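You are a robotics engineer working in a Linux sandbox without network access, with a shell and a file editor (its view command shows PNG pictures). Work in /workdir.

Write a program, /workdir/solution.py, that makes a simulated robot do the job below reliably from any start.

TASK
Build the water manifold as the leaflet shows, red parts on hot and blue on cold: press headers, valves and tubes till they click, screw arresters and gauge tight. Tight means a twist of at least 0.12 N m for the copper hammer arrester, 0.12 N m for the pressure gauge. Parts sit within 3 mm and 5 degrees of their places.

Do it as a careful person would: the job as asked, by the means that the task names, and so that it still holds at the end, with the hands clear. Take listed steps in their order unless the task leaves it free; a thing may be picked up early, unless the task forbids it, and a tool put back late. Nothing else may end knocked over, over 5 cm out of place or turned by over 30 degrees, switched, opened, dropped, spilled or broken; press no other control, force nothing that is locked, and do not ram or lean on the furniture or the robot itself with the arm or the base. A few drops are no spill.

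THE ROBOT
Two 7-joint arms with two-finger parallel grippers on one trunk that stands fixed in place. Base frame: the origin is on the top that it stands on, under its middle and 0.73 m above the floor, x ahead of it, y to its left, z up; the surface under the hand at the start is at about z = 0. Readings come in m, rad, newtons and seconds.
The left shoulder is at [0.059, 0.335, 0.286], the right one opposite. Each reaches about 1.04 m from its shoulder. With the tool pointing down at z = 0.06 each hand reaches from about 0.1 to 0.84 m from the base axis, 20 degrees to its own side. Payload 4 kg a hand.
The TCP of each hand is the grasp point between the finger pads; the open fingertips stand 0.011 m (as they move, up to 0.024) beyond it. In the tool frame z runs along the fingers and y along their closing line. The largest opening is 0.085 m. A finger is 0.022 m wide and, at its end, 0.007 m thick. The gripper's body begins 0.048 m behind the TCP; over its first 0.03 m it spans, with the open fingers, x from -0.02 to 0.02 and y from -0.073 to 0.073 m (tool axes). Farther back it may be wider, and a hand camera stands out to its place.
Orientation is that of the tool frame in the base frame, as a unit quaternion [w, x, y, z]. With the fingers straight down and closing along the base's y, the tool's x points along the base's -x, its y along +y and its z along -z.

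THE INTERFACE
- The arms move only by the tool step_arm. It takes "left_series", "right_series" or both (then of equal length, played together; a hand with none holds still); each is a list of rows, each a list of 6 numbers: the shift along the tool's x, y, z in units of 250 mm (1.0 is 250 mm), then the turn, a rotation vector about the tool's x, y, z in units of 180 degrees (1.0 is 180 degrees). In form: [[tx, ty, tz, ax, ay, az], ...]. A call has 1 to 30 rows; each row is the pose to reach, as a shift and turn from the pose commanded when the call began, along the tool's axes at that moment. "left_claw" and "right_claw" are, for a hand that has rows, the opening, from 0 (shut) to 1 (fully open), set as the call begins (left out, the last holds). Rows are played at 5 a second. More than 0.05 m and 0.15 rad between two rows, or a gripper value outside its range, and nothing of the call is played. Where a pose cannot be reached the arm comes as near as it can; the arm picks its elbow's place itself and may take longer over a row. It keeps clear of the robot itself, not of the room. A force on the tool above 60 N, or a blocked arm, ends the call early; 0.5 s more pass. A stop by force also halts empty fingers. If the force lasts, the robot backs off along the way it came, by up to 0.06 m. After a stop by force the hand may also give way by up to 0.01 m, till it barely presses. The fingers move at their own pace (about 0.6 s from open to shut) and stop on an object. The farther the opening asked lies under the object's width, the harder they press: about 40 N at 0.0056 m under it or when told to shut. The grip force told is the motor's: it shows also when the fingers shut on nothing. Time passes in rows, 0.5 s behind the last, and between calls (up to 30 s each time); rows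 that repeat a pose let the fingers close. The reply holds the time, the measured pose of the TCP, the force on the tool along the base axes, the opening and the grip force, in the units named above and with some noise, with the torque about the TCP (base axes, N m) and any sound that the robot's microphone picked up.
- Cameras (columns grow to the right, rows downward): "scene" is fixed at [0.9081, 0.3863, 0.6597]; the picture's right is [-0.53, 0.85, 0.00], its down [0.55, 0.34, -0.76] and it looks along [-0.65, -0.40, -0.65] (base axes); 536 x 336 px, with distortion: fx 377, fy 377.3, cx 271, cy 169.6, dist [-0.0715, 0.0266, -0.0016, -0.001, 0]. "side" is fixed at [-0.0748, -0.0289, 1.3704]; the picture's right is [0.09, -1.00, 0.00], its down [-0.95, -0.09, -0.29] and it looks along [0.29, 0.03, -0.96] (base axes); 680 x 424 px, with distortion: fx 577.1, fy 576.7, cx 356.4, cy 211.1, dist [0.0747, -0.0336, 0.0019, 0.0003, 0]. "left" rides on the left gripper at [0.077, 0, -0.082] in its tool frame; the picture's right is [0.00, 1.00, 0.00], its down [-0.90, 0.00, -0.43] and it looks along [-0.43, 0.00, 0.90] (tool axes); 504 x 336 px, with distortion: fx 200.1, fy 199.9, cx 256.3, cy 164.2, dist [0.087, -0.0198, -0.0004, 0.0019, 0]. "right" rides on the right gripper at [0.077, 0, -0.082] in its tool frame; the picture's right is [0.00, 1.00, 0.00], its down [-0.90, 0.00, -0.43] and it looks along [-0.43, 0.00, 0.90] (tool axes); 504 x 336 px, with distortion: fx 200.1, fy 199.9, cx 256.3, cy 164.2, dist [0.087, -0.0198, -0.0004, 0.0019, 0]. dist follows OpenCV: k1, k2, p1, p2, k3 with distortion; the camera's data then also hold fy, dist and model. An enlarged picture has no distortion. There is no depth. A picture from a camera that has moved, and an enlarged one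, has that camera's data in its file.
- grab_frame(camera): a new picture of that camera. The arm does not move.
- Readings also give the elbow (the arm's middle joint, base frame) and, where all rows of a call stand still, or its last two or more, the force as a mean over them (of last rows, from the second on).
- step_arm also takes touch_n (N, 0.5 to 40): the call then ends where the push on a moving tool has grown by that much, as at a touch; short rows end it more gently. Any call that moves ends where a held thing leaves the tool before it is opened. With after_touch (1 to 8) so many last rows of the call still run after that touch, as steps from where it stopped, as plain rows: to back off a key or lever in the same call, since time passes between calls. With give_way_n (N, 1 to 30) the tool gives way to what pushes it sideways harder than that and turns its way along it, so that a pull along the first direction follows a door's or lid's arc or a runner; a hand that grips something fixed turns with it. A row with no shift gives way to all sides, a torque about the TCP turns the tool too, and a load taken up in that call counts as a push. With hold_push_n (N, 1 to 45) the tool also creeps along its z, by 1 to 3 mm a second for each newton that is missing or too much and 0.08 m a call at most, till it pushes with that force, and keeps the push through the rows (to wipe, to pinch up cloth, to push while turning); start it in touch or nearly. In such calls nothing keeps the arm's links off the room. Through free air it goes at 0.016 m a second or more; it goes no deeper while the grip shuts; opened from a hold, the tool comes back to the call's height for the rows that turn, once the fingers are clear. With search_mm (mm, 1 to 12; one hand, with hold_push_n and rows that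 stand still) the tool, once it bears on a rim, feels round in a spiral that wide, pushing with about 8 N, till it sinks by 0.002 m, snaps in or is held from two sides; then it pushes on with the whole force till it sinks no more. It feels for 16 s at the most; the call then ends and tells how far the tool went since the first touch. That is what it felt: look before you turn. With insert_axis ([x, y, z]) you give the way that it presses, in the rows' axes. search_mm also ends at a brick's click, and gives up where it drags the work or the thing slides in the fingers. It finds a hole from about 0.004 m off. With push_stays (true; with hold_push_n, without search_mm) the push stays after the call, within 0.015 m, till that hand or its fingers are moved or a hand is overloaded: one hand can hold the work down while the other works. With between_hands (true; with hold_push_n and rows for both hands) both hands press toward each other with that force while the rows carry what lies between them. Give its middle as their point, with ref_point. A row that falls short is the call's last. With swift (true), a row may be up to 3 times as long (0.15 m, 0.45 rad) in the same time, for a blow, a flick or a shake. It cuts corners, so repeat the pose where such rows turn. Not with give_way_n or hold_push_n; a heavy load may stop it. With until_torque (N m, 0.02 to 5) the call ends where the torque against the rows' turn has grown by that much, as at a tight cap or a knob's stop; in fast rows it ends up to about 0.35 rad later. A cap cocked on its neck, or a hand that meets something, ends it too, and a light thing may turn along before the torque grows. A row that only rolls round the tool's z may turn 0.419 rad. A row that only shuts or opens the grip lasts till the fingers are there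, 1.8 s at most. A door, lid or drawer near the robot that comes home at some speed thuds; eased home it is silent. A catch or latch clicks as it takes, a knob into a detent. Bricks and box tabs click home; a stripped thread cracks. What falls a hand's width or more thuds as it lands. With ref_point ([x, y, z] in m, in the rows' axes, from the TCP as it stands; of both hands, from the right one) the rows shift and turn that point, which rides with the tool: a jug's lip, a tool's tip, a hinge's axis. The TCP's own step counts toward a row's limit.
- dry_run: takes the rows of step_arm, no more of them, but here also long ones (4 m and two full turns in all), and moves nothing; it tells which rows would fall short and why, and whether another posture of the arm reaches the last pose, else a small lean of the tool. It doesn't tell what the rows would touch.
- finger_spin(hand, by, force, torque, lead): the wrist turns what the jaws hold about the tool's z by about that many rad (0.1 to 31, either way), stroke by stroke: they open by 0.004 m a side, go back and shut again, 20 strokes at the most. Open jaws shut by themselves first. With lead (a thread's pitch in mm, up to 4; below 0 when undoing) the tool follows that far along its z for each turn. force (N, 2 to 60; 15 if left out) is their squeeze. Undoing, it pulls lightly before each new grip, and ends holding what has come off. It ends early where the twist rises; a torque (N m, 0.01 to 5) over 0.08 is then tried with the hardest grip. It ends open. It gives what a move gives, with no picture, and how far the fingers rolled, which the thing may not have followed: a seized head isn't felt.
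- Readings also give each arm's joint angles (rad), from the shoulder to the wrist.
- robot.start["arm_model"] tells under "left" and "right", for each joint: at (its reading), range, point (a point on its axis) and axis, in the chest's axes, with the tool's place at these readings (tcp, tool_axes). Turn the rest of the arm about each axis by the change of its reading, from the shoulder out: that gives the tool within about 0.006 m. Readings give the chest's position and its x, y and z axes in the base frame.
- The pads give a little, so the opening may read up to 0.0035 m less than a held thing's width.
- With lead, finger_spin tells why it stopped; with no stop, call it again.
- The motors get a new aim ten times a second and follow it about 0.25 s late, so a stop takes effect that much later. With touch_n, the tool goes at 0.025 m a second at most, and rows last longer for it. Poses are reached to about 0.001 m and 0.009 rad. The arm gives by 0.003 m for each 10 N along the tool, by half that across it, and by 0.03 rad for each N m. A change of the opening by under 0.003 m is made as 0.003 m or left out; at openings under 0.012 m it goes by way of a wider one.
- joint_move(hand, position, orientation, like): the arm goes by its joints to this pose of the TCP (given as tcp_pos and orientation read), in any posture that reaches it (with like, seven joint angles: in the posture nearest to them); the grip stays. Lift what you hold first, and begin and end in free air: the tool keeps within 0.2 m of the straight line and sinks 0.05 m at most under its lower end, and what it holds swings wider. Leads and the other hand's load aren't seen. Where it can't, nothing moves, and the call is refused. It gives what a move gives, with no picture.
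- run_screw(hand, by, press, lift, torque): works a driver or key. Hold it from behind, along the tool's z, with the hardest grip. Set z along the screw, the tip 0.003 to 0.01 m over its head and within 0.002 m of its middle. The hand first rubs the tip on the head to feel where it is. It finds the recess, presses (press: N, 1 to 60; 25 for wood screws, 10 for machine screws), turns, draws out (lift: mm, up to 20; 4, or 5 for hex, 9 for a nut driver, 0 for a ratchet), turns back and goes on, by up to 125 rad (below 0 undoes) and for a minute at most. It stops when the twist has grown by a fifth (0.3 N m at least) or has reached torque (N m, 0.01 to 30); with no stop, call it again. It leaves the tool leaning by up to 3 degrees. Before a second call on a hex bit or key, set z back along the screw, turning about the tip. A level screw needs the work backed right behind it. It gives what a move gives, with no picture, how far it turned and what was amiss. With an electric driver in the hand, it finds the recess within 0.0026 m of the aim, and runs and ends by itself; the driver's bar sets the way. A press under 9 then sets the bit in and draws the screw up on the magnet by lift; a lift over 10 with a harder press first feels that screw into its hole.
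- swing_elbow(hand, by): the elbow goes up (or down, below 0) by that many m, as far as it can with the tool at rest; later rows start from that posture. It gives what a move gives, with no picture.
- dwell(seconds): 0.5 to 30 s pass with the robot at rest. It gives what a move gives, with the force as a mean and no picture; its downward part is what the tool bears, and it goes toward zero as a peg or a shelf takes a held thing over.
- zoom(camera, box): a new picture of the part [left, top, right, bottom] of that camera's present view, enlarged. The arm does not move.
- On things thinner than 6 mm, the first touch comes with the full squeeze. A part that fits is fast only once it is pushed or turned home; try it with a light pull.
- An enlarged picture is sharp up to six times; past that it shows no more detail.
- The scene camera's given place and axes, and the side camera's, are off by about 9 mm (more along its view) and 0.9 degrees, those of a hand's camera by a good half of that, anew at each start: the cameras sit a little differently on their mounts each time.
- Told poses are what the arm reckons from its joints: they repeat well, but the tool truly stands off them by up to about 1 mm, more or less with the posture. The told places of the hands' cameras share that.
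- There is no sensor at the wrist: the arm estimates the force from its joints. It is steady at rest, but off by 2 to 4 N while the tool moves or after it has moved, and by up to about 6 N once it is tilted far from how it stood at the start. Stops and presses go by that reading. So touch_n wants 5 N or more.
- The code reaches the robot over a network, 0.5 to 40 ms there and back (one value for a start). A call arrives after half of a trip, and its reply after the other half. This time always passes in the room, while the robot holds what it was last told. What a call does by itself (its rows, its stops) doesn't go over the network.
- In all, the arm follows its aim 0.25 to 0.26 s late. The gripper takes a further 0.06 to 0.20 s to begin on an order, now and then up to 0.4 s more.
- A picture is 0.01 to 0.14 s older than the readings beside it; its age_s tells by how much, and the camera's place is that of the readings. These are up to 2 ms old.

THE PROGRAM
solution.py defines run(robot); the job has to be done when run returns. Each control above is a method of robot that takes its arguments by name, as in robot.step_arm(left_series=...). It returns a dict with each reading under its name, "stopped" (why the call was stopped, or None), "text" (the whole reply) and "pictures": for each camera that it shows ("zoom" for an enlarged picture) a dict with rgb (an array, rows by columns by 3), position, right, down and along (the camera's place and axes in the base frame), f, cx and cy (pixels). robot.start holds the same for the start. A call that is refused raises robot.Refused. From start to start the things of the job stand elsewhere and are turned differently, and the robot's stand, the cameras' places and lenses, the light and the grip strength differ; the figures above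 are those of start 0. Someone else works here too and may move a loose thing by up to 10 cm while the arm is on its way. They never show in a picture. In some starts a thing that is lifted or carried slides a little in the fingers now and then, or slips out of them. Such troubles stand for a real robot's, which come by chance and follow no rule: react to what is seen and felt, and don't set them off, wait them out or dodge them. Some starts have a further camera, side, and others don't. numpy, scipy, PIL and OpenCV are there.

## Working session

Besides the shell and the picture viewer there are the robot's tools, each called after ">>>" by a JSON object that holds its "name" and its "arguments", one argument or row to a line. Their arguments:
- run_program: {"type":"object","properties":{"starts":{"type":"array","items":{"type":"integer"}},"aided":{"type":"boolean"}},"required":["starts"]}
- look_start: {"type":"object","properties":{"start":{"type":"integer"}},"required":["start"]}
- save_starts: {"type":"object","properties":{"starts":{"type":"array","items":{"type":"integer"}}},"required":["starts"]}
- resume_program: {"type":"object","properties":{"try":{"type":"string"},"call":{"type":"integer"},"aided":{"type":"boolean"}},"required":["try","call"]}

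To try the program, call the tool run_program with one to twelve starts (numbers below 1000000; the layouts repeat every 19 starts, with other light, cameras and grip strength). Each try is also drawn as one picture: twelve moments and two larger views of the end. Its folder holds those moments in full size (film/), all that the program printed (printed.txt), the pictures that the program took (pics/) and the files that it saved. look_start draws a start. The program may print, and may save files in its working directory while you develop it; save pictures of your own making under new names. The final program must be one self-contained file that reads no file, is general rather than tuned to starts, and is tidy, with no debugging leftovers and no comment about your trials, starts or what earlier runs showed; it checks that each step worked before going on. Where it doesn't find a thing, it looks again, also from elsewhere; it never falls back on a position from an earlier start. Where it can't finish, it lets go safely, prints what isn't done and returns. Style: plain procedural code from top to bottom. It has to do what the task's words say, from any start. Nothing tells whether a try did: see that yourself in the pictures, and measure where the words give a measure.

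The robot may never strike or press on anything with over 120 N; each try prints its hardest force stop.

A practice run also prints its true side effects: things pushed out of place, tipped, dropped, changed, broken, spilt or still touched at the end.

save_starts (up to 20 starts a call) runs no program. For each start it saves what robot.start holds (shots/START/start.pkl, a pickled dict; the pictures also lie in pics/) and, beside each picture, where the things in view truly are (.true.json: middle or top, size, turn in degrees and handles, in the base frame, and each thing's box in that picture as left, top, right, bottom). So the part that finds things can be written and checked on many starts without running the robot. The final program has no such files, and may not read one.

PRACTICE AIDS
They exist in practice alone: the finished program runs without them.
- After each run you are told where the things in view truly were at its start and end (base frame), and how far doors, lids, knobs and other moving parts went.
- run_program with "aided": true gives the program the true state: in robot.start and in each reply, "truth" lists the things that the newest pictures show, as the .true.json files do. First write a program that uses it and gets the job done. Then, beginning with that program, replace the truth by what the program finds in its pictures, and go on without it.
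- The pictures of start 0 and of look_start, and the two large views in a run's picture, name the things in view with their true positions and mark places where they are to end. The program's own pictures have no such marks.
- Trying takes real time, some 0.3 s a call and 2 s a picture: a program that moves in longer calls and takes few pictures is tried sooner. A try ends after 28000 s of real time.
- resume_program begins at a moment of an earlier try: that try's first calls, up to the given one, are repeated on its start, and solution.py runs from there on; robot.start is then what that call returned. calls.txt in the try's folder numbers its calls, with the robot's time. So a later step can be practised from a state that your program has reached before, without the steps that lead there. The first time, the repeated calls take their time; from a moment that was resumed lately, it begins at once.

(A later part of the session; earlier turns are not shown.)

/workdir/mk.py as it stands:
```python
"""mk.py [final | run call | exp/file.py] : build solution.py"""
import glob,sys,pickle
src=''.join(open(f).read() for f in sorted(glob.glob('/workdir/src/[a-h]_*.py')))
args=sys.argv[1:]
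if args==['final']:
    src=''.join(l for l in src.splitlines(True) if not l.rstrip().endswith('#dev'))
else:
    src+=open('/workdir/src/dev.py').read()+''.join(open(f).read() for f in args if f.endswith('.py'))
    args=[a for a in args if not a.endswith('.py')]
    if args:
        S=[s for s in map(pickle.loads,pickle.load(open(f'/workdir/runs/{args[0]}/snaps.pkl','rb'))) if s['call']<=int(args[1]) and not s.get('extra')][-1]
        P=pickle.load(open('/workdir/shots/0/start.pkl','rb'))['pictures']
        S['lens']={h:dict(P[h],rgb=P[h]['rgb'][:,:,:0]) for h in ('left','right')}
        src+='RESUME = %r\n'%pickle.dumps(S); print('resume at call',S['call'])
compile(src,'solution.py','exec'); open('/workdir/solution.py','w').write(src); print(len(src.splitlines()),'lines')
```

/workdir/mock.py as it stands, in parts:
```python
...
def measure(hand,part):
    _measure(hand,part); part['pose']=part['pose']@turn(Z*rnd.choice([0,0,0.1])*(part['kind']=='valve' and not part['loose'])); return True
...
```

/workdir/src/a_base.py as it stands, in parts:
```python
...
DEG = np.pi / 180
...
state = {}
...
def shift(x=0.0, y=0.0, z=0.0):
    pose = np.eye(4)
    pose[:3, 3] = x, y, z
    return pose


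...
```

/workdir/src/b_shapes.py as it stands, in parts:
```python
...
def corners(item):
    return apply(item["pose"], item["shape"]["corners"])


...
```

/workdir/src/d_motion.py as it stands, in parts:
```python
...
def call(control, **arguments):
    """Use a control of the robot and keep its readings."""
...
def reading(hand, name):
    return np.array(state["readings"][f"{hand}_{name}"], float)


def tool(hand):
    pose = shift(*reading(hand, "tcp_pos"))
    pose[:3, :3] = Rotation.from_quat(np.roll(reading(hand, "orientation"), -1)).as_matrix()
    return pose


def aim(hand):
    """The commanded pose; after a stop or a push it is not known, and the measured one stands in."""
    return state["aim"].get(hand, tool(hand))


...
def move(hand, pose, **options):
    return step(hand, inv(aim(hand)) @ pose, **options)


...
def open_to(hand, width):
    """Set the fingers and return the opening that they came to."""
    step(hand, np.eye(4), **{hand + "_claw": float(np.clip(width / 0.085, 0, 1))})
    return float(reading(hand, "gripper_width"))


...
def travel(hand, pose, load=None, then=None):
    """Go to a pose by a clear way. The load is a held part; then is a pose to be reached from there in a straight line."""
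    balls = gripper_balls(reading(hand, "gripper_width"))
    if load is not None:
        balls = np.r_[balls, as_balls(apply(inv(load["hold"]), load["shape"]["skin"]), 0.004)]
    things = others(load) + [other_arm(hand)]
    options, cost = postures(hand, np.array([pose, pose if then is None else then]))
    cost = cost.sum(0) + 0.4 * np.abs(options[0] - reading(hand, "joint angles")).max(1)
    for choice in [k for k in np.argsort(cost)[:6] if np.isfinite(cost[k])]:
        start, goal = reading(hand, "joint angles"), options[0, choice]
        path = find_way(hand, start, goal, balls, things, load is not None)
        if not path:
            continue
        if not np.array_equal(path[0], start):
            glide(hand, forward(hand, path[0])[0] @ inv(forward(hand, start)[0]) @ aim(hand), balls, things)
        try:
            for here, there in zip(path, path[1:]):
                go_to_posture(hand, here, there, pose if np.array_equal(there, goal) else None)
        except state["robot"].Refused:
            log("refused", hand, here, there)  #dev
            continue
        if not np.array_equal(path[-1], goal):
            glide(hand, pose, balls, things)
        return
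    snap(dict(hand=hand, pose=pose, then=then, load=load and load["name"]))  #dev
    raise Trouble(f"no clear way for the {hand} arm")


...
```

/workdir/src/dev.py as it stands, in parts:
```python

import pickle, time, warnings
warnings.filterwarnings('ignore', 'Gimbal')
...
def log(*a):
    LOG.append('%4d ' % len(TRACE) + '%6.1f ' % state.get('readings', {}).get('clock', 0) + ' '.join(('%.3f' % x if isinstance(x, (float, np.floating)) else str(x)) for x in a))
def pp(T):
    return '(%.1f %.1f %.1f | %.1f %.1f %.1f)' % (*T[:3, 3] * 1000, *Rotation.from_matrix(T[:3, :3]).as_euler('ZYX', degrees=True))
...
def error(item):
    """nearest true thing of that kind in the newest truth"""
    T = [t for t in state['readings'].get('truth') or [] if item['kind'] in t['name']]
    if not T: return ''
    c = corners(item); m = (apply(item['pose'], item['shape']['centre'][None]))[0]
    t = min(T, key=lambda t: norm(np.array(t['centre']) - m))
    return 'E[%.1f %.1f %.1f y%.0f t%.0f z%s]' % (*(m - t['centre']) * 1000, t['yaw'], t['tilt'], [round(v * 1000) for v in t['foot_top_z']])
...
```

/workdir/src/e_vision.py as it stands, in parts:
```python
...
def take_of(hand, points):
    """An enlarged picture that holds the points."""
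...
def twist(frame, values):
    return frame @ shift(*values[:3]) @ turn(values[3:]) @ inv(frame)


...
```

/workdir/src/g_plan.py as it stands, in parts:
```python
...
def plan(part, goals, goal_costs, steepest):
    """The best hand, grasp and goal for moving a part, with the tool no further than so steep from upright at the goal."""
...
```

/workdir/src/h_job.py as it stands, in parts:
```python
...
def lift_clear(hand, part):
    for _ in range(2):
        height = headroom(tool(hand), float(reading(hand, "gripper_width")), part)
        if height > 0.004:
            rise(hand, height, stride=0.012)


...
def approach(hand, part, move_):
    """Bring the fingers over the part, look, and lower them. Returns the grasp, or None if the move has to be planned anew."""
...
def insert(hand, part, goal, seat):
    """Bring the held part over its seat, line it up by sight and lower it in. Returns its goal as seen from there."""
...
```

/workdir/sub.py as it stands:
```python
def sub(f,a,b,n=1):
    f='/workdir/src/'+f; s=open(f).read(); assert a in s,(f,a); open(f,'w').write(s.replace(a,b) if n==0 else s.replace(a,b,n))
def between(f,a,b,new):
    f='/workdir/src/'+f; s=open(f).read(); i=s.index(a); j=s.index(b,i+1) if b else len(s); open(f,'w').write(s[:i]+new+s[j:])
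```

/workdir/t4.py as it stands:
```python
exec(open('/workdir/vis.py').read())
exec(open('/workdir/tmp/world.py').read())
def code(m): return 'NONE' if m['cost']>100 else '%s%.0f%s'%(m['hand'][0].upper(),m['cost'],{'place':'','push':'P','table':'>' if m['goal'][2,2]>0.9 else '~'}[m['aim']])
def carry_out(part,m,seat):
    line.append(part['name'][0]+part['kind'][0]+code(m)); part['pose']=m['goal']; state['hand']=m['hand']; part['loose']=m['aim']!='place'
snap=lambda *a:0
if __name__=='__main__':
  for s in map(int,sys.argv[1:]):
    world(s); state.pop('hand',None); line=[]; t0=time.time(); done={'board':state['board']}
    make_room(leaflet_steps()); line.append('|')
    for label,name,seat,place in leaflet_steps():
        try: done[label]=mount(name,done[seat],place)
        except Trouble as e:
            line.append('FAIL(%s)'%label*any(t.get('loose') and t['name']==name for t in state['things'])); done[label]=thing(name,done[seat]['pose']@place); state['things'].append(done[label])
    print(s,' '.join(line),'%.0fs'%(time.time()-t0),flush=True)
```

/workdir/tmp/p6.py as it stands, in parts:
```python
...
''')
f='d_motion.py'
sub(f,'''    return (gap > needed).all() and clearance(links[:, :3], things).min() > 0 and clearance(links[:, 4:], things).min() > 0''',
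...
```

```bash
cd /workdir && for s in 0 4 15; do echo == $s; grep -E "TROUBLE|searched|straighten|fingertips|False|refused|again" runs/019_start$s/log.txt | cut -c1-130; grep -E "touch .* tube" runs/019_start$s/log.txt | sed 's/.*tube//' | tr '\n' ' '; echo; grep -E "line up" runs/019_start$s/log.txt | sed 's/.*up//' | tr '\n' ';' | sed 's/  */ /g'; echo; grep "measure" runs/019_start$s/log.txt | sed -E 's/.*measure ([a-z ]+) ([0-9.]+) ([0-9.]+).*/\3 \2 \1/' | sort | head -3 | tr '\n' ';'; echo; done
```

```text
== 0
  68  149.3 fingertips 0.236
 210  705.3 fingertips 1.036
 (-0.7 0.4 0.7 | 0.1 0.1 0.0)  (-0.6 -0.4 1.7 | 0.1 -0.1 -0.1)  (-0.8 0.5 1.6 | -0.3 -0.1 -0.1)  (0.1 0.8 1.1 | 0.2 -0.1 -0.2)  (-1.2 -0.4 1.5 | 0.2 0.3 -0.0)  (0.3 -0.2 1.5 | 0.1 0.1 -0.1) 
 [0.89 0.86] [-0.395 0.224] [-0.274 -0.067]; [0.85 0.86] [ 0.116 -0.505] [0.292 0.106]; [0.84 0.87] [ 0.179 -0.666] [0.736 0.184]; [0.89 0.9 ] [-0.328 0.36 ] [0.357 0.956]; [0.89 0.88] [ 0.128 -0.845] [-0.059 0.433]; [0.77 0.92] [0.07 0.218] [0.391 0.077];
0.434 0.763 gauge;0.460 0.856 red valve;0.518 0.840 red tube;
== 4
 105  245.5 fingertips 0.742
 161  355.4 fingertips 0.543
 416 1144.5 refused left [ 0.109  0.779 -0.588  2.176 -0.019  0.854  2.481] [ 0.668  0.796  0.149  2.422 -0.786  0.891  0.164]
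 416 1144.5 refused left [ 0.089  0.791 -0.62   2.175  0.007  0.855  2.447] [ 0.405  0.788 -0.203  2.413 -0.592  0.748 -0.12 ]
 416 1144.5 refused left [ 0.089  0.791 -0.62   2.175  0.007  0.855  2.447] [ 0.913  0.844  0.485  2.43  -0.891  1.079  0.362]
 454 1239.2 refused right [ 1.29   0.67   0.281  2.021  1.236 -0.527 -0.843] [ 1.049  0.684 -0.111  1.757  0.621  0.274 -0.462]
 482 1295.3 fingertips 0.744
 (-0.4 0.0 1.3 | 0.1 0.0 -0.3)  (0.1 0.4 1.6 | -0.1 -0.0 -0.1)  (0.3 0.2 1.3 | 0.1 0.1 -0.2)  (-0.3 0.1 1.4 | 0.1 0.2 0.2)  (0.1 -0.6 1.5 | 0.2 0.1 -0.1)  (0.1 -0.1 1.4 | 0.0 0.1 -0.4) 
 [0.84 0.93] [ 0.156 -0.247] [ 0.009 -0.06 ]; [0.78 0.86] [ 0.007 -0.019] [-0.07 0.611]; [0.81 0.88] [ 0.151 -0.516] [-0.041 -0.295]; [0.86 0.79] [-0.066 0.122] [-0.161 0.23 ]; [0.76 0.92] [0.496 0.111] [ 0.165 -0.032]; [0.89 0.89] [-0.404 -0.205] [-0.164 -0.391];
0.414 0.865 arrester;0.459 0.860 arrester;0.517 0.813 blue valve;
== 15
  49  152.7 refused left [-1.473  0.009 -0.276  1.541  0.002  1.593  0.002] [-0.225  0.575 -0.063  1.852  0.052  0.716  1.677]
 384 1136.9 straighten -2.298 stopped in row 1 (left hand): the torque grew by the amount asked; the commanded pose is now the mea
 459 1287.2 fingertips 1.543
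 506 1365.5 fingertips 0.743
 563 1469.9 refused left [-1.627 -0.51  -1.145  2.412  0.051  0.781  2.759] [-1.63  -0.096 -0.937  2.273 -0.096  0.928  1.802]
 (0.6 0.3 0.5 | -0.2 -0.0 -0.0)  (-0.1 -1.4 1.5 | -0.0 -0.1 -0.2)  (0.3 -0.2 1.4 | -0.1 -0.1 0.1)  (0.8 -0.0 1.3 | -0.2 -0.2 0.2)  (-0.2 0.3 1.3 | -0.0 -0.1 0.1)  (-0.1 1.0 1.6 | -0.2 0.0 -0.0) 
 [0.88 0.9 ] [-0.166 0.151] [ 0.103 -0.133]; [0.88 0.91] [ 0.106 -0.368] [0.329 0.22 ]; [0.83 0.89] [-0.204 0.468] [-0.527 0.255]; [0.83 0.91] [-0.432 -0.397] [ 0.488 -0.198]; [0.83 0.91] [ 0.087 -0.357] [-0.751 -0.254]; [0.81 0.91] [ 0.082 -0.446] [-0.305 -0.04 ];
 384 1136.9 straighten -2.298 stopped in row 1 (left hand): the torque grew by the amount asked; the commanded pose is now the measured one [-0.11  0.13 -0.01];0.341 0.920 arrester;0.431 0.944 arrester;
```

```bash
cd /workdir && grep -E "fastened|move " runs/019_start0/log.txt | sed -n 8,18p | cut -c1-110; sed -n 380,388p runs/019_start15/trace.txt | cut -c1-200; grep -A2 straighten runs/019_start15/log.txt | cut -c1-200| tail -2
cat > tmp/p8.py <<'E'
import sys; sys.path.insert(0,'/workdir')
from sub import *
sub('d_motion.py','''        except state["robot"].Refused:
            log("refused", hand, here, there)  #dev
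''','''        except state["robot"].Refused:
            log("refused", hand, here, there, sys.exc_info()[1])  #dev
''')
sub('dev.py','import pickle, time, warnings','import pickle, sys, time, warnings')
E
python tmp/p8.py
cat > exp/twist.py <<'E'

def build():
    done = state['done']
    for label in ('gauge', 'hot arrester', 'blue valve 1'):
        part = done[label]
        m = plan(part, part['pose'][None], np.zeros(1), 3 * DEG); hand = m['hand']
        grasp = approach(hand, part, m); w = open_to(hand, 0)
        print(label, hand, w, error(part), reading(hand, 'moment'))
        for k in range(14):
            move(hand, twist(shift(*part['pose'][:3, 3]), [0, 0, 0, 0, 0, -0.7 * DEG]) @ aim(hand), rests=3)
            mz = reading(hand, 'moment')[2]
            print('  ', pp(tool(hand))[-22:], mz, state['readings'].get('heard'), end='')
            if k % 2 or abs(mz) > 0.1:
                take_of(hand, corners(part)); print(error(part), end='')
            print()
            if abs(mz) > (0.26 if 'valve' not in label else 0.5): break
        open_to(hand, m['release']); lift_clear(hand, part); measure(hand, part); print('  after', error(part))
E
python mk.py 019_start0 216 exp/twist.py
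```

```text
 120  342.1 move arrester place left 0.161 (434.8 216.9 99.1 | -80.0 0.0 180.0) -> (327.8 -27.7 52.0 | 29.9 -0
 138  462.6 fastened arrester True E[-0.8 0.2 -0.2 y-148 t0 z[52, 152]]
 138  462.6 move arrester table right 4.770 (426.0 -359.8 28.6 | -146.7 20.0 -180.0) -> (494.6 -293.1 0.0 | -1
 155  498.6 move arrester place right 0.205 (494.6 -293.1 99.1 | -130.0 0.0 -180.0) -> (241.7 -55.5 52.0 | -60
 175  624.1 fastened arrester True E[-0.8 1.7 -0.3 y123 t0 z[52, 152]]
 175  624.1 move blue valve table right 4.293 (324.0 -179.8 25.4 | 145.5 -50.0 180.0) -> (464.7 -143.1 0.0 | -
 188  660.4 move blue valve place right 0.629 (470.5 -145.2 45.0 | -110.0 0.0 -180.0) -> (327.3 27.2 52.0 | 17
 215  709.6 fastened blue valve True E[-1.1 -0.7 0.0 y-91 t0 z[52, 112]]
 215  709.6 move blue valve table left 3.866 (146.3 -121.5 27.5 | -89.4 20.0 180.0) -> (434.8 126.9 0.0 | -40.
 237  761.1 move blue valve place left 0.449 (439.6 122.9 45.0 | 50.0 0.0 180.0) -> (327.2 81.3 52.0 | 179.9 0
 256  802.6 fastened blue valve True E[-0.4 -0.3 0.0 y-89 t0 z[52, 112]]
 380 1130.8 step_a l {'left_claw': 0.611} (235.9 400.8 153.7 | -90.1 -8.0 -179.9) F[0.8, 0.9, 1.6] w52.0  
 381 1131.6 step_a l  (234.2 401.3 154.4 | -88.0 -7.9 -179.9) F[0.3, 0.8, 1.6] w52.0  
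 382 1134.4 step_a l {'touch_n': 8} (235.5 400.4 96.6 | -88.1 -8.0 -180.0) F[-0.5, 1.4, 1.7] w52.0  
 383 1135.9 step_a l {'left_claw': 0.0} (235.4 400.5 96.8 | -87.4 -8.0 179.6) F[0.0, 0.5, 1.6] w38.0  
 384 1136.9 step_a l {'until_torque': 0.6} (235.5 400.8 96.8 | -88.7 -8.2 179.3) F[0.4, 0.9, 1.0] w38.0 stopped in row 1 (left hand): the torque grew by the amount asked; the commanded pose is now the
 385 1137.8 step_a l {'left_claw': 0.611} (235.4 400.8 96.8 | -88.7 -8.2 179.3) F[-0.2, 0.4, 0.9] w51.6  
 386 1139.3 step_a l  (235.0 400.6 154.3 | -88.6 -8.0 179.5) F[0.0, 0.5, 0.4] w52.0  
 387 zoom pic 60
 388 1140.7 step_a l {'left_claw': 0.611} (235.2 400.5 154.3 | -88.7 -8.3 179.4) F[-0.1, 0.2, 0.6] w51.6  
 387 1139.3 measure red valve 0.788 0.612 (0.1 -0.1 0.0 | 1.7 0.0 0.0) E[-1.0 0.2 -0.0 y-89 t0 z[52, 112]]
 387 1139.3 fastened red valve True E[-0.5 -0.1 -0.0 y-89 t0 z[52, 112]]
resume at call 215
1783 lines
```

>>> {"name": "resume_program", "arguments": {
  "try": "019_start0",
  "call": 215,
  "aided": true
}}

```text
start 0: the program ran to its end; ended at 774 s after 59 calls; force stops 0; side effects: none; picture: runs/020_start0/film.png
truly, at the start (base frame, m): hot water header middle [0.403, 0.028, 0.026], turned -85.0 degrees; cold water header middle [0.464, -0.006, 0.026], turned -91.0 degrees; copper hammer arrester middle [0.442, 0.195, 0.014], turned 163.0 degrees; copper hammer arrester middle [0.459, -0.339, 0.014], turned 33.0 degrees; pressure gauge middle [0.466, -0.203, 0.024], turned -47.0 degrees; blue handled valve middle [0.147, -0.116, 0.011], turned 0.0 degrees; blue handled valve middle [0.302, -0.165, 0.012], turned 56.0 degrees; blue handled valve middle [0.324, -0.369, 0.011], turned -10.0 degrees; red handled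 valve middle [0.127, 0.04, 0.011], turned 13.0 degrees; red handled valve middle [0.341, 0.262, 0.011], turned 71.0 degrees; red handled valve middle [0.497, 0.296, 0.011], turned -77.0 degrees; red tube middle [0.24, 0.342, 0.051], turned -90.0 degrees; red tube middle [0.3, 0.342, 0.051], turned -90.0 degrees; red tube middle [0.36, 0.342, 0.051], turned -90.0 degrees; blue tube middle [0.24, -0.288, 0.051], turned -90.0 degrees; blue tube middle [0.3, -0.288, 0.051], turned -90.0 degrees
truly, at the end (base frame, m): hot water header middle [0.242, 0.027, 0.044], turned -90.0 degrees; cold water header middle [0.328, 0.027, 0.044], turned -90.0 degrees; copper hammer arrester middle [0.328, -0.028, 0.102], turned -148.0 degrees; copper hammer arrester middle [0.242, -0.056, 0.102], turned 120.0 degrees; pressure gauge middle [0.328, -0.083, 0.076], turned -19.0 degrees; blue handled valve middle [0.147, -0.116, 0.011], turned 0.0 degrees; blue handled valve middle [0.322, 0.027, 0.082], turned -91.0 degrees; blue handled valve middle [0.324, -0.369, 0.011], turned -10.0 degrees; red handled valve middle [0.127, 0.04, 0.011], turned 13.0 degrees; red handled valve middle [0.341, 0.262, 0.011], turned 71.0 degrees; red handled valve middle [0.497, 0.296, 0.011], turned -77.0 degrees; red tube middle [0.24, 0.342, 0.051], turned -90.0 degrees; red tube middle [0.3, 0.342, 0.051], turned -90.0 degrees; red tube middle [0.36, 0.342, 0.051], turned -90.0 degrees; blue tube middle [0.24, -0.288, 0.051], turned -90.0 degrees; blue tube middle [0.3, -0.288, 0.051], turned -90.0 degrees
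gauge right 0.0483 E[-1.3 2.0 0.0 y-17 t0 z[52, 100]] [-0.21 -0.08 -0.03]
   1 | -60.3 -0.1 -179.9) 0.17 NoneE[-1.3 2.0 0.0 y-17 t0 z[52, 100]]
   1 | -60.9 -0.1 -179.9) 0.13 NoneE[-1.3 2.0 0.0 y-18 t0 z[52, 100]]
   .1 | -62.0 -0.2 180.0) 0.08 None
   1 | -62.7 -0.1 -179.9) 0.11 NoneE[-1.3 2.0 0.0 y-19 t0 z[52, 100]]
   1 | -62.9 -0.1 -179.9) 0.32 NoneE[-1.3 2.0 0.0 y-20 t0 z[52, 100]]
  after E[-1.1 2.1 0.0 y-19 t0 z[52, 100]]
hot arrester right 0.0269 E[-1.2 1.4 -0.3 y123 t0 z[52, 152]] [ 0.05 -0.12 -0.05]
   .3 | -60.3 0.1 -179.8) 0.16 NoneE[-1.2 1.4 -0.3 y123 t0 z[52, 152]]
   .3 | -61.0 0.1 -179.8) 0.24 NoneE[-1.2 1.4 -0.3 y122 t0 z[52, 152]]
   .3 | -61.6 0.1 -179.8) 0.22 NoneE[-1.2 1.4 -0.3 y122 t0 z[52, 152]]
   .3 | -62.3 0.1 -179.8) 0.13 NoneE[-1.2 1.4 -0.3 y121 t0 z[52, 152]]
   .3 | -63.0 0.1 -179.8) 0.15 NoneE[-1.2 1.4 -0.3 y120 t0 z[52, 152]]
   .3 | -63.6 0.0 -179.7) 0.14 NoneE[-1.2 1.4 -0.3 y120 t0 z[52, 152]]
   3 | -64.4 -0.0 -179.8) 0.28 NoneE[-1.2 1.4 -0.3 y120 t0 z[52, 152]]
  after E[-1.2 1.4 -0.2 y120 t0 z[52, 152]]
blue valve 1 right 0.0381 E[-1.0 1.6 0.0 y-91 t0 z[52, 112]] [-0.34 -0.09 -0.13]
   .8 | -91.0 -0.0 179.8) 0.08 None
   .8 | -91.1 -0.1 179.8) 0.36 NoneE[-1.0 1.6 0.0 y-91 t0 z[52, 112]]
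   .8 | -91.6 -0.3 179.7) 0.54 NoneE[-1.0 1.6 0.0 y-91 t0 z[52, 112]]
  after E[-1.0 1.5 0.0 y-91 t0 z[52, 112]]
```

```bash
cd /workdir && for s in 0 4 15; do grep -A4 "valve place" runs/019_start$s/log.txt | grep grip | awk '{printf "%s ",$6}'; done; echo
cat > exp/twist.py <<'E'

def build():
    done = state['done']
    for label in ('gauge', 'hot arrester'):
        part = done[label]
        m = plan(part, part['pose'][None], np.zeros(1), 3 * DEG); hand = m['hand']
        grasp = approach(hand, part, m)
        print(label, hand, error(part))
        for torque in (0.2, 0.25, 0.3, 0.4, 0.5, 0.7):
            state['aim'].pop(hand, None)
            r = call('finger_spin', hand=hand, by=3, force=15, torque=torque, lead=2)
            take_of(hand, corners(part)); print('  ', torque, r['stopped'], r.get('fingers rolled'), r.get('heard'), error(part))
            if r.get('heard') or not r['stopped']: break
        open_to(hand, m['release']); lift_clear(hand, part)
E
python mk.py 019_start0 216 exp/twist.py; (sed -e 's/^def code/TOP_GRASPS["valve"]=TOP_GRASPS["valve"][1:]\ndef code/' t4.py > tmp/t4b.py; python tmp/t4b.py 0 1 2 3 4 5 6 7 8 9 > tmp/a.txt 2>&1 & python tmp/t4b.py 10 11 12 13 14 15 16 17 18 > tmp/b.txt 2>&1; wait); cat tmp/a.txt tmp/b.txt | sed -E 's/ [br]t[LR][0-9]+//g' | cut -c1-220
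```

```text
38.100 38.100 38.100 38.100 38.100 38.100 37.900 37.900 37.900 37.900 37.900 37.900 38.000 38.000 38.000 38.000 38.000 38.000 
resume at call 215
1780 lines
0 | bhL1 rhL0 ggL0 aaL3> aaL0 aaR4> aaR0 bvR4> bvR1 bvL4> bvL0 bvR4> bvR1 rvR8~ rvR4> rvR2 rvL3> rvL0 rvL3> rvL0 24s
1 | bhL0 rhL1 ggL0 aaR3> aaR0 aaR2> aaR0 bvL8~ bvL3> bvL0 bvL8~ bvL2> bvL0 bvL8~ bvL3> bvL0 rvL3> rvL0 rvR7~ rvR3> rvR0 rvL8> rvL0 29s
2 | bhR1 rhR0 ggR0 aaR0 aaL6> aaL0 bvR3> bvR1 bvR3> bvR1 bvR4> bvL1 rvL9> rvL1 rvL2> rvL0 rvL2> rvL0 15s
3 | bhL0 rhL1 ggR1 aaR5> aaR0 aaL4> aaL0 bvR4> bvL1 bvL4> bvL0 bvL8~ bvL3> bvL1 rvL9~ rvL2> rvL0 rvR8~ rvR3> rvR2 rvL3> rvL0 25s
4 | bhL0 rhL7> rhL0 ggR1 aaR4> aaR0 aaL3> aaL0 bvR6> bvR0 bvR4> bvR1 bvL8~ bvL1> bvL0 rvL3> rvR3 rvR3> rvR1 rvR10~ rvR3> rvR0 22s
5 | bhL0 rhL5> rhL1 ggL0 aaL7> aaL0 aaL2> aaL0 bvL7~ bvL2> bvL0 bvL9> bvL0 bvR4> bvR1 rvR3> rvR0 rvR7~ rvR2> rvR1 rvR2> rvR1 24s
6 | bhR5 rhR0 ggR0 aaR7~ aaL3> aaL0 aaL3> aaR1 bvR10~ bvR2> bvR0 bvR3> bvL1 bvL8~ bvL4> bvL0 rvL3> rvR1 rvR7~ rvR3> rvR2 rvR2> rvR1 29s
7 | bhL0 rhL0 ggL0 aaL7~ aaL2> aaL0 aaR3> aaR0 bvR5> bvR0 bvR7~ bvR3> bvL1 bvL8~ bvL1> bvL0 rvL4> rvR1 rvL3> rvL0 rvL3> rvL0 25s
8 | bhR3 rhR0 ggR0 aaR2> aaR0 aaL3> aaL0 bvL8> bvL1 bvR4> bvR1 bvR8~ bvR3> bvR1 rvR8~ rvL3> rvL0 rvL4> rvL0 rvR6> rvR0 23s
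9 aaR13P | bhR0 rhR2 ggR0 aaR3> aaR0 aaR3> aaR0 bvR2> bvR1 bvR7~ bvL3> bvL1 bvL8~ bvL3> bvL0 rvL8~ rvL2> rvL0 rvR8~ rvR2> rvR1 rvR7> rvL1 35s
10 | bhR0 rhR1 ggL11> ggL0 aaL3> aaL0 aaL3> aaL0 bvL8~ bvL7~ bvL2> bvL1 bvL3> bvL0 bvR5> bvR0 rvL3> rvL0 rvR11~ rvR2> rvR1 rvL3> rvL0 28s
11 | bhR0 rhR12~ rhR4> rhL2 ggR1 aaL4> aaL0 aaR4> aaL1 bvR8> bvL1 bvR8> bvR0 bvR4> bvR0 rvL6> rvR1 rvR7~ rvR7~ rvR3> rvR0 rvR2> rvR0 24s
12 | bhL0 rhR1 ggR0 aaR2> aaR0 aaL4> aaL0 bvR4> bvL1 bvL3> bvL0 bvL3> bvL1 rvL8~ rvL3> rvL1 rvL6~ rvL2> rvL3 rvL2> rvL13> rvL17> rvL21> rvL25> rvL29> rvL34> rvL38> rvL42> rvL46> rvL50> rvL55> rvL59> rvL63> rvL67> rvL71> 
13 | bhL0 rhL6> rhR2 ggR0 aaR11~ aaR2> aaR0 aaL4> aaL0 bvL7> bvL1 bvL3> bvL0 bvL8~ bvL2> bvL1 rvR8> rvR0 rvL3> rvL3  22s
14 | bhL0 rhL3 ggR1 aaR2> aaR0 aaR2> aaR0 bvL4> bvL0 bvL7~ bvL3> bvL1 bvL8~ bvL3> bvL0 rvR4> rvL1 rvL7~ rvL2> rvL0 rvL8~ rvL2> rvL0 27s
15 | bhL0 rhL4> rhL3 ggR2 aaR5> aaL1 aaL2> aaL1 bvR14~ bvL2> bvL0 bvL8~ bvL2> bvL1 bvL3> bvL0 rvL7~ rvL4> rvL4 rvL2> rvL2 rvL3> rvL1 26s
16 | bhL0 rhL0 ggL0 aaL2> aaL0 aaL2> aaL1 bvL4> bvL1 bvL7> bvL1 bvL4> bvL1 rvR9~ rvR4> rvL1 rvL8~ rvL2> rvL0 rvR8> rvL2 20s
17 | bhR0 rhR0 ggR0 aaR2> aaL1 aaL3> aaL0 bvL8~ bvL2> bvL0 bvL5> bvL0 bvL3> bvL0 rvR8~ rvR3> rvR0 rvR7~ rvR3> rvR1 rvR8> rvR4 30s
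18 rvL16P | bhL0 rhL10 ggL0 aaR5> aaL1 aaL7~ aaL2> aaL1 bvL6> bvL0 bvL3> bvL1 bvL8~ bvL4> bvL0 rvL7~ rvL7~ rvL2> rvL4 rvL2> rvL2 rvL2> rvL1 27s
```

>>> {"name": "resume_program", "arguments": {
  "try": "019_start0",
  "call": 215,
  "aided": true
}}

```text
start 0: the program ran to its end; ended at 903 s after 42 calls; force stops 0; side effects: none; picture: runs/021_start0/film.png
truly, at the start (base frame, m): hot water header middle [0.403, 0.028, 0.026], turned -85.0 degrees; cold water header middle [0.464, -0.006, 0.026], turned -91.0 degrees; copper hammer arrester middle [0.442, 0.195, 0.014], turned 163.0 degrees; copper hammer arrester middle [0.459, -0.339, 0.014], turned 33.0 degrees; pressure gauge middle [0.466, -0.203, 0.024], turned -47.0 degrees; blue handled valve middle [0.147, -0.116, 0.011], turned 0.0 degrees; blue handled valve middle [0.302, -0.165, 0.012], turned 56.0 degrees; blue handled valve middle [0.324, -0.369, 0.011], turned -10.0 degrees; red handled valve middle [0.127, 0.04, 0.011], turned 13.0 degrees; red handled valve middle [0.341, 0.262, 0.011], turned 71.0 degrees; red handled valve middle [0.497, 0.296, 0.011], turned -77.0 degrees; red tube middle [0.24, 0.342, 0.051], turned -90.0 degrees; red tube middle [0.3, 0.342, 0.051], turned -90.0 degrees; red tube middle [0.36, 0.342, 0.051], turned -90.0 degrees; blue tube middle [0.24, -0.288, 0.051], turned -90.0 degrees; blue tube middle [0.3, -0.288, 0.051], turned -90.0 degrees
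truly, at the end (base frame, m): hot water header middle [0.242, 0.027, 0.044], turned -90.0 degrees; cold water header middle [0.328, 0.027, 0.044], turned -90.0 degrees; copper hammer arrester middle [0.328, -0.028, 0.102], turned -148.0 degrees; copper hammer arrester middle [0.242, -0.056, 0.102], turned 120.0 degrees; pressure gauge middle [0.328, -0.083, 0.076], turned -17.0 degrees; blue handled valve middle [0.147, -0.116, 0.011], turned 0.0 degrees; blue handled valve middle [0.322, 0.027, 0.082], turned -91.0 degrees; blue handled valve middle [0.324, -0.369, 0.011], turned -10.0 degrees; red handled valve middle [0.127, 0.04, 0.011], turned 13.0 degrees; red handled valve middle [0.341, 0.262, 0.011], turned 71.0 degrees; red handled valve middle [0.497, 0.296, 0.011], turned -77.0 degrees; red tube middle [0.24, 0.342, 0.051], turned -90.0 degrees; red tube middle [0.3, 0.342, 0.051], turned -90.0 degrees; red tube middle [0.36, 0.342, 0.051], turned -90.0 degrees; blue tube middle [0.24, -0.288, 0.051], turned -90.0 degrees; blue tube middle [0.3, -0.288, 0.051], turned -90.0 degrees
gauge right E[-1.2 1.8 0.0 y-17 t0 z[52, 100]]
   0.2 the twist at the wrist rose to the torque asked for 0.035 None E[-1.2 1.8 0.0 y-19 t0 z[52, 100]]
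   0.25 the twist at the wrist rose to the torque asked for 0.035 None E[-1.2 1.8 0.0 y-18 t0 z[52, 100]]
   0.3 the twist at the wrist rose to the torque asked for 0.035 None E[-1.2 1.8 0.0 y-18 t0 z[52, 100]]
   0.4 the twist at the wrist rose to the torque asked for 0.017 None E[-1.2 1.8 0.0 y-19 t0 z[52, 100]]
   0.5 the twist at the wrist rose to the torque asked for 0.017 None E[-1.2 1.8 0.0 y-17 t0 z[52, 100]]
   0.7 the twist at the wrist rose to the torque asked for 0.14 None E[-1.2 1.8 0.0 y-17 t0 z[52, 100]]
hot arrester right E[-1.2 1.4 -0.3 y123 t0 z[52, 152]]
   0.2 the twist at the wrist rose to the torque asked for 0.035 None E[-1.2 1.4 -0.3 y122 t0 z[52, 152]]
   0.25 the twist at the wrist rose to the torque asked for 0.017 None E[-1.2 1.4 -0.3 y121 t0 z[52, 152]]
   0.3 the twist at the wrist rose to the torque asked for 0.035 None E[-1.2 1.4 -0.3 y121 t0 z[52, 152]]
   0.4 the twist at the wrist rose to the torque asked for 0.035 None E[-1.2 1.4 -0.3 y122 t0 z[52, 152]]
   0.5 the twist at the wrist rose to the torque asked for 0.471 None E[-1.2 1.4 -0.3 y120 t0 z[52, 152]]
   0.7 None 3.002 None E[-1.2 1.4 -0.3 y120 t0 z[52, 152]]
```

```bash
cd /workdir && ls && wc -l src/*.py && cat mk.py
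```

```text
ba.py
errs.py
exp
geo.py
mk.py
mock.py
old
pics
runs
shots
show.py
solution.py
src
start0
sub.py
t1.py
t2.py
t3.py
t4.py
t5.py
t6.py
t7.py
t8.py
t9.py
tile.py
tmp
truths.py
vis.py
   63 src/a_base.py
  173 src/b_shapes.py
   66 src/c_kin.py
  215 src/d_motion.py
   54 src/dev.py
  268 src/e_vision.py
  249 src/f_find.py
  256 src/g_plan.py
  421 src/h_job.py
 1765 total
"""mk.py [final | run call | exp/file.py] : build solution.py"""
import glob,sys,pickle
src=''.join(open(f).read() for f in sorted(glob.glob('/workdir/src/[a-h]_*.py')))
args=sys.argv[1:]
if args==['final']:
    src=''.join(l for l in src.splitlines(True) if not l.rstrip().endswith('#dev'))
else:
    src+=open('/workdir/src/dev.py').read()+''.join(open(f).read() for f in args if f.endswith('.py'))
    args=[a for a in args if not a.endswith('.py')]
    if args:
        S=[s for s in map(pickle.loads,pickle.load(open(f'/workdir/runs/{args[0]}/snaps.pkl','rb'))) if s['call']<=int(args[1]) and not s.get('extra')][-1]
        P=pickle.load(open('/workdir/shots/0/start.pkl','rb'))['pictures']
        S['lens']={h:dict(P[h],rgb=P[h]['rgb'][:,:,:0]) for h in ('left','right')}
        src+='RESUME = %r\n'%pickle.dumps(S); print('resume at call',S['call'])
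compile(src,'solution.py','exec'); open('/workdir/solution.py','w').write(src); print(len(src.splitlines()),'lines')
```

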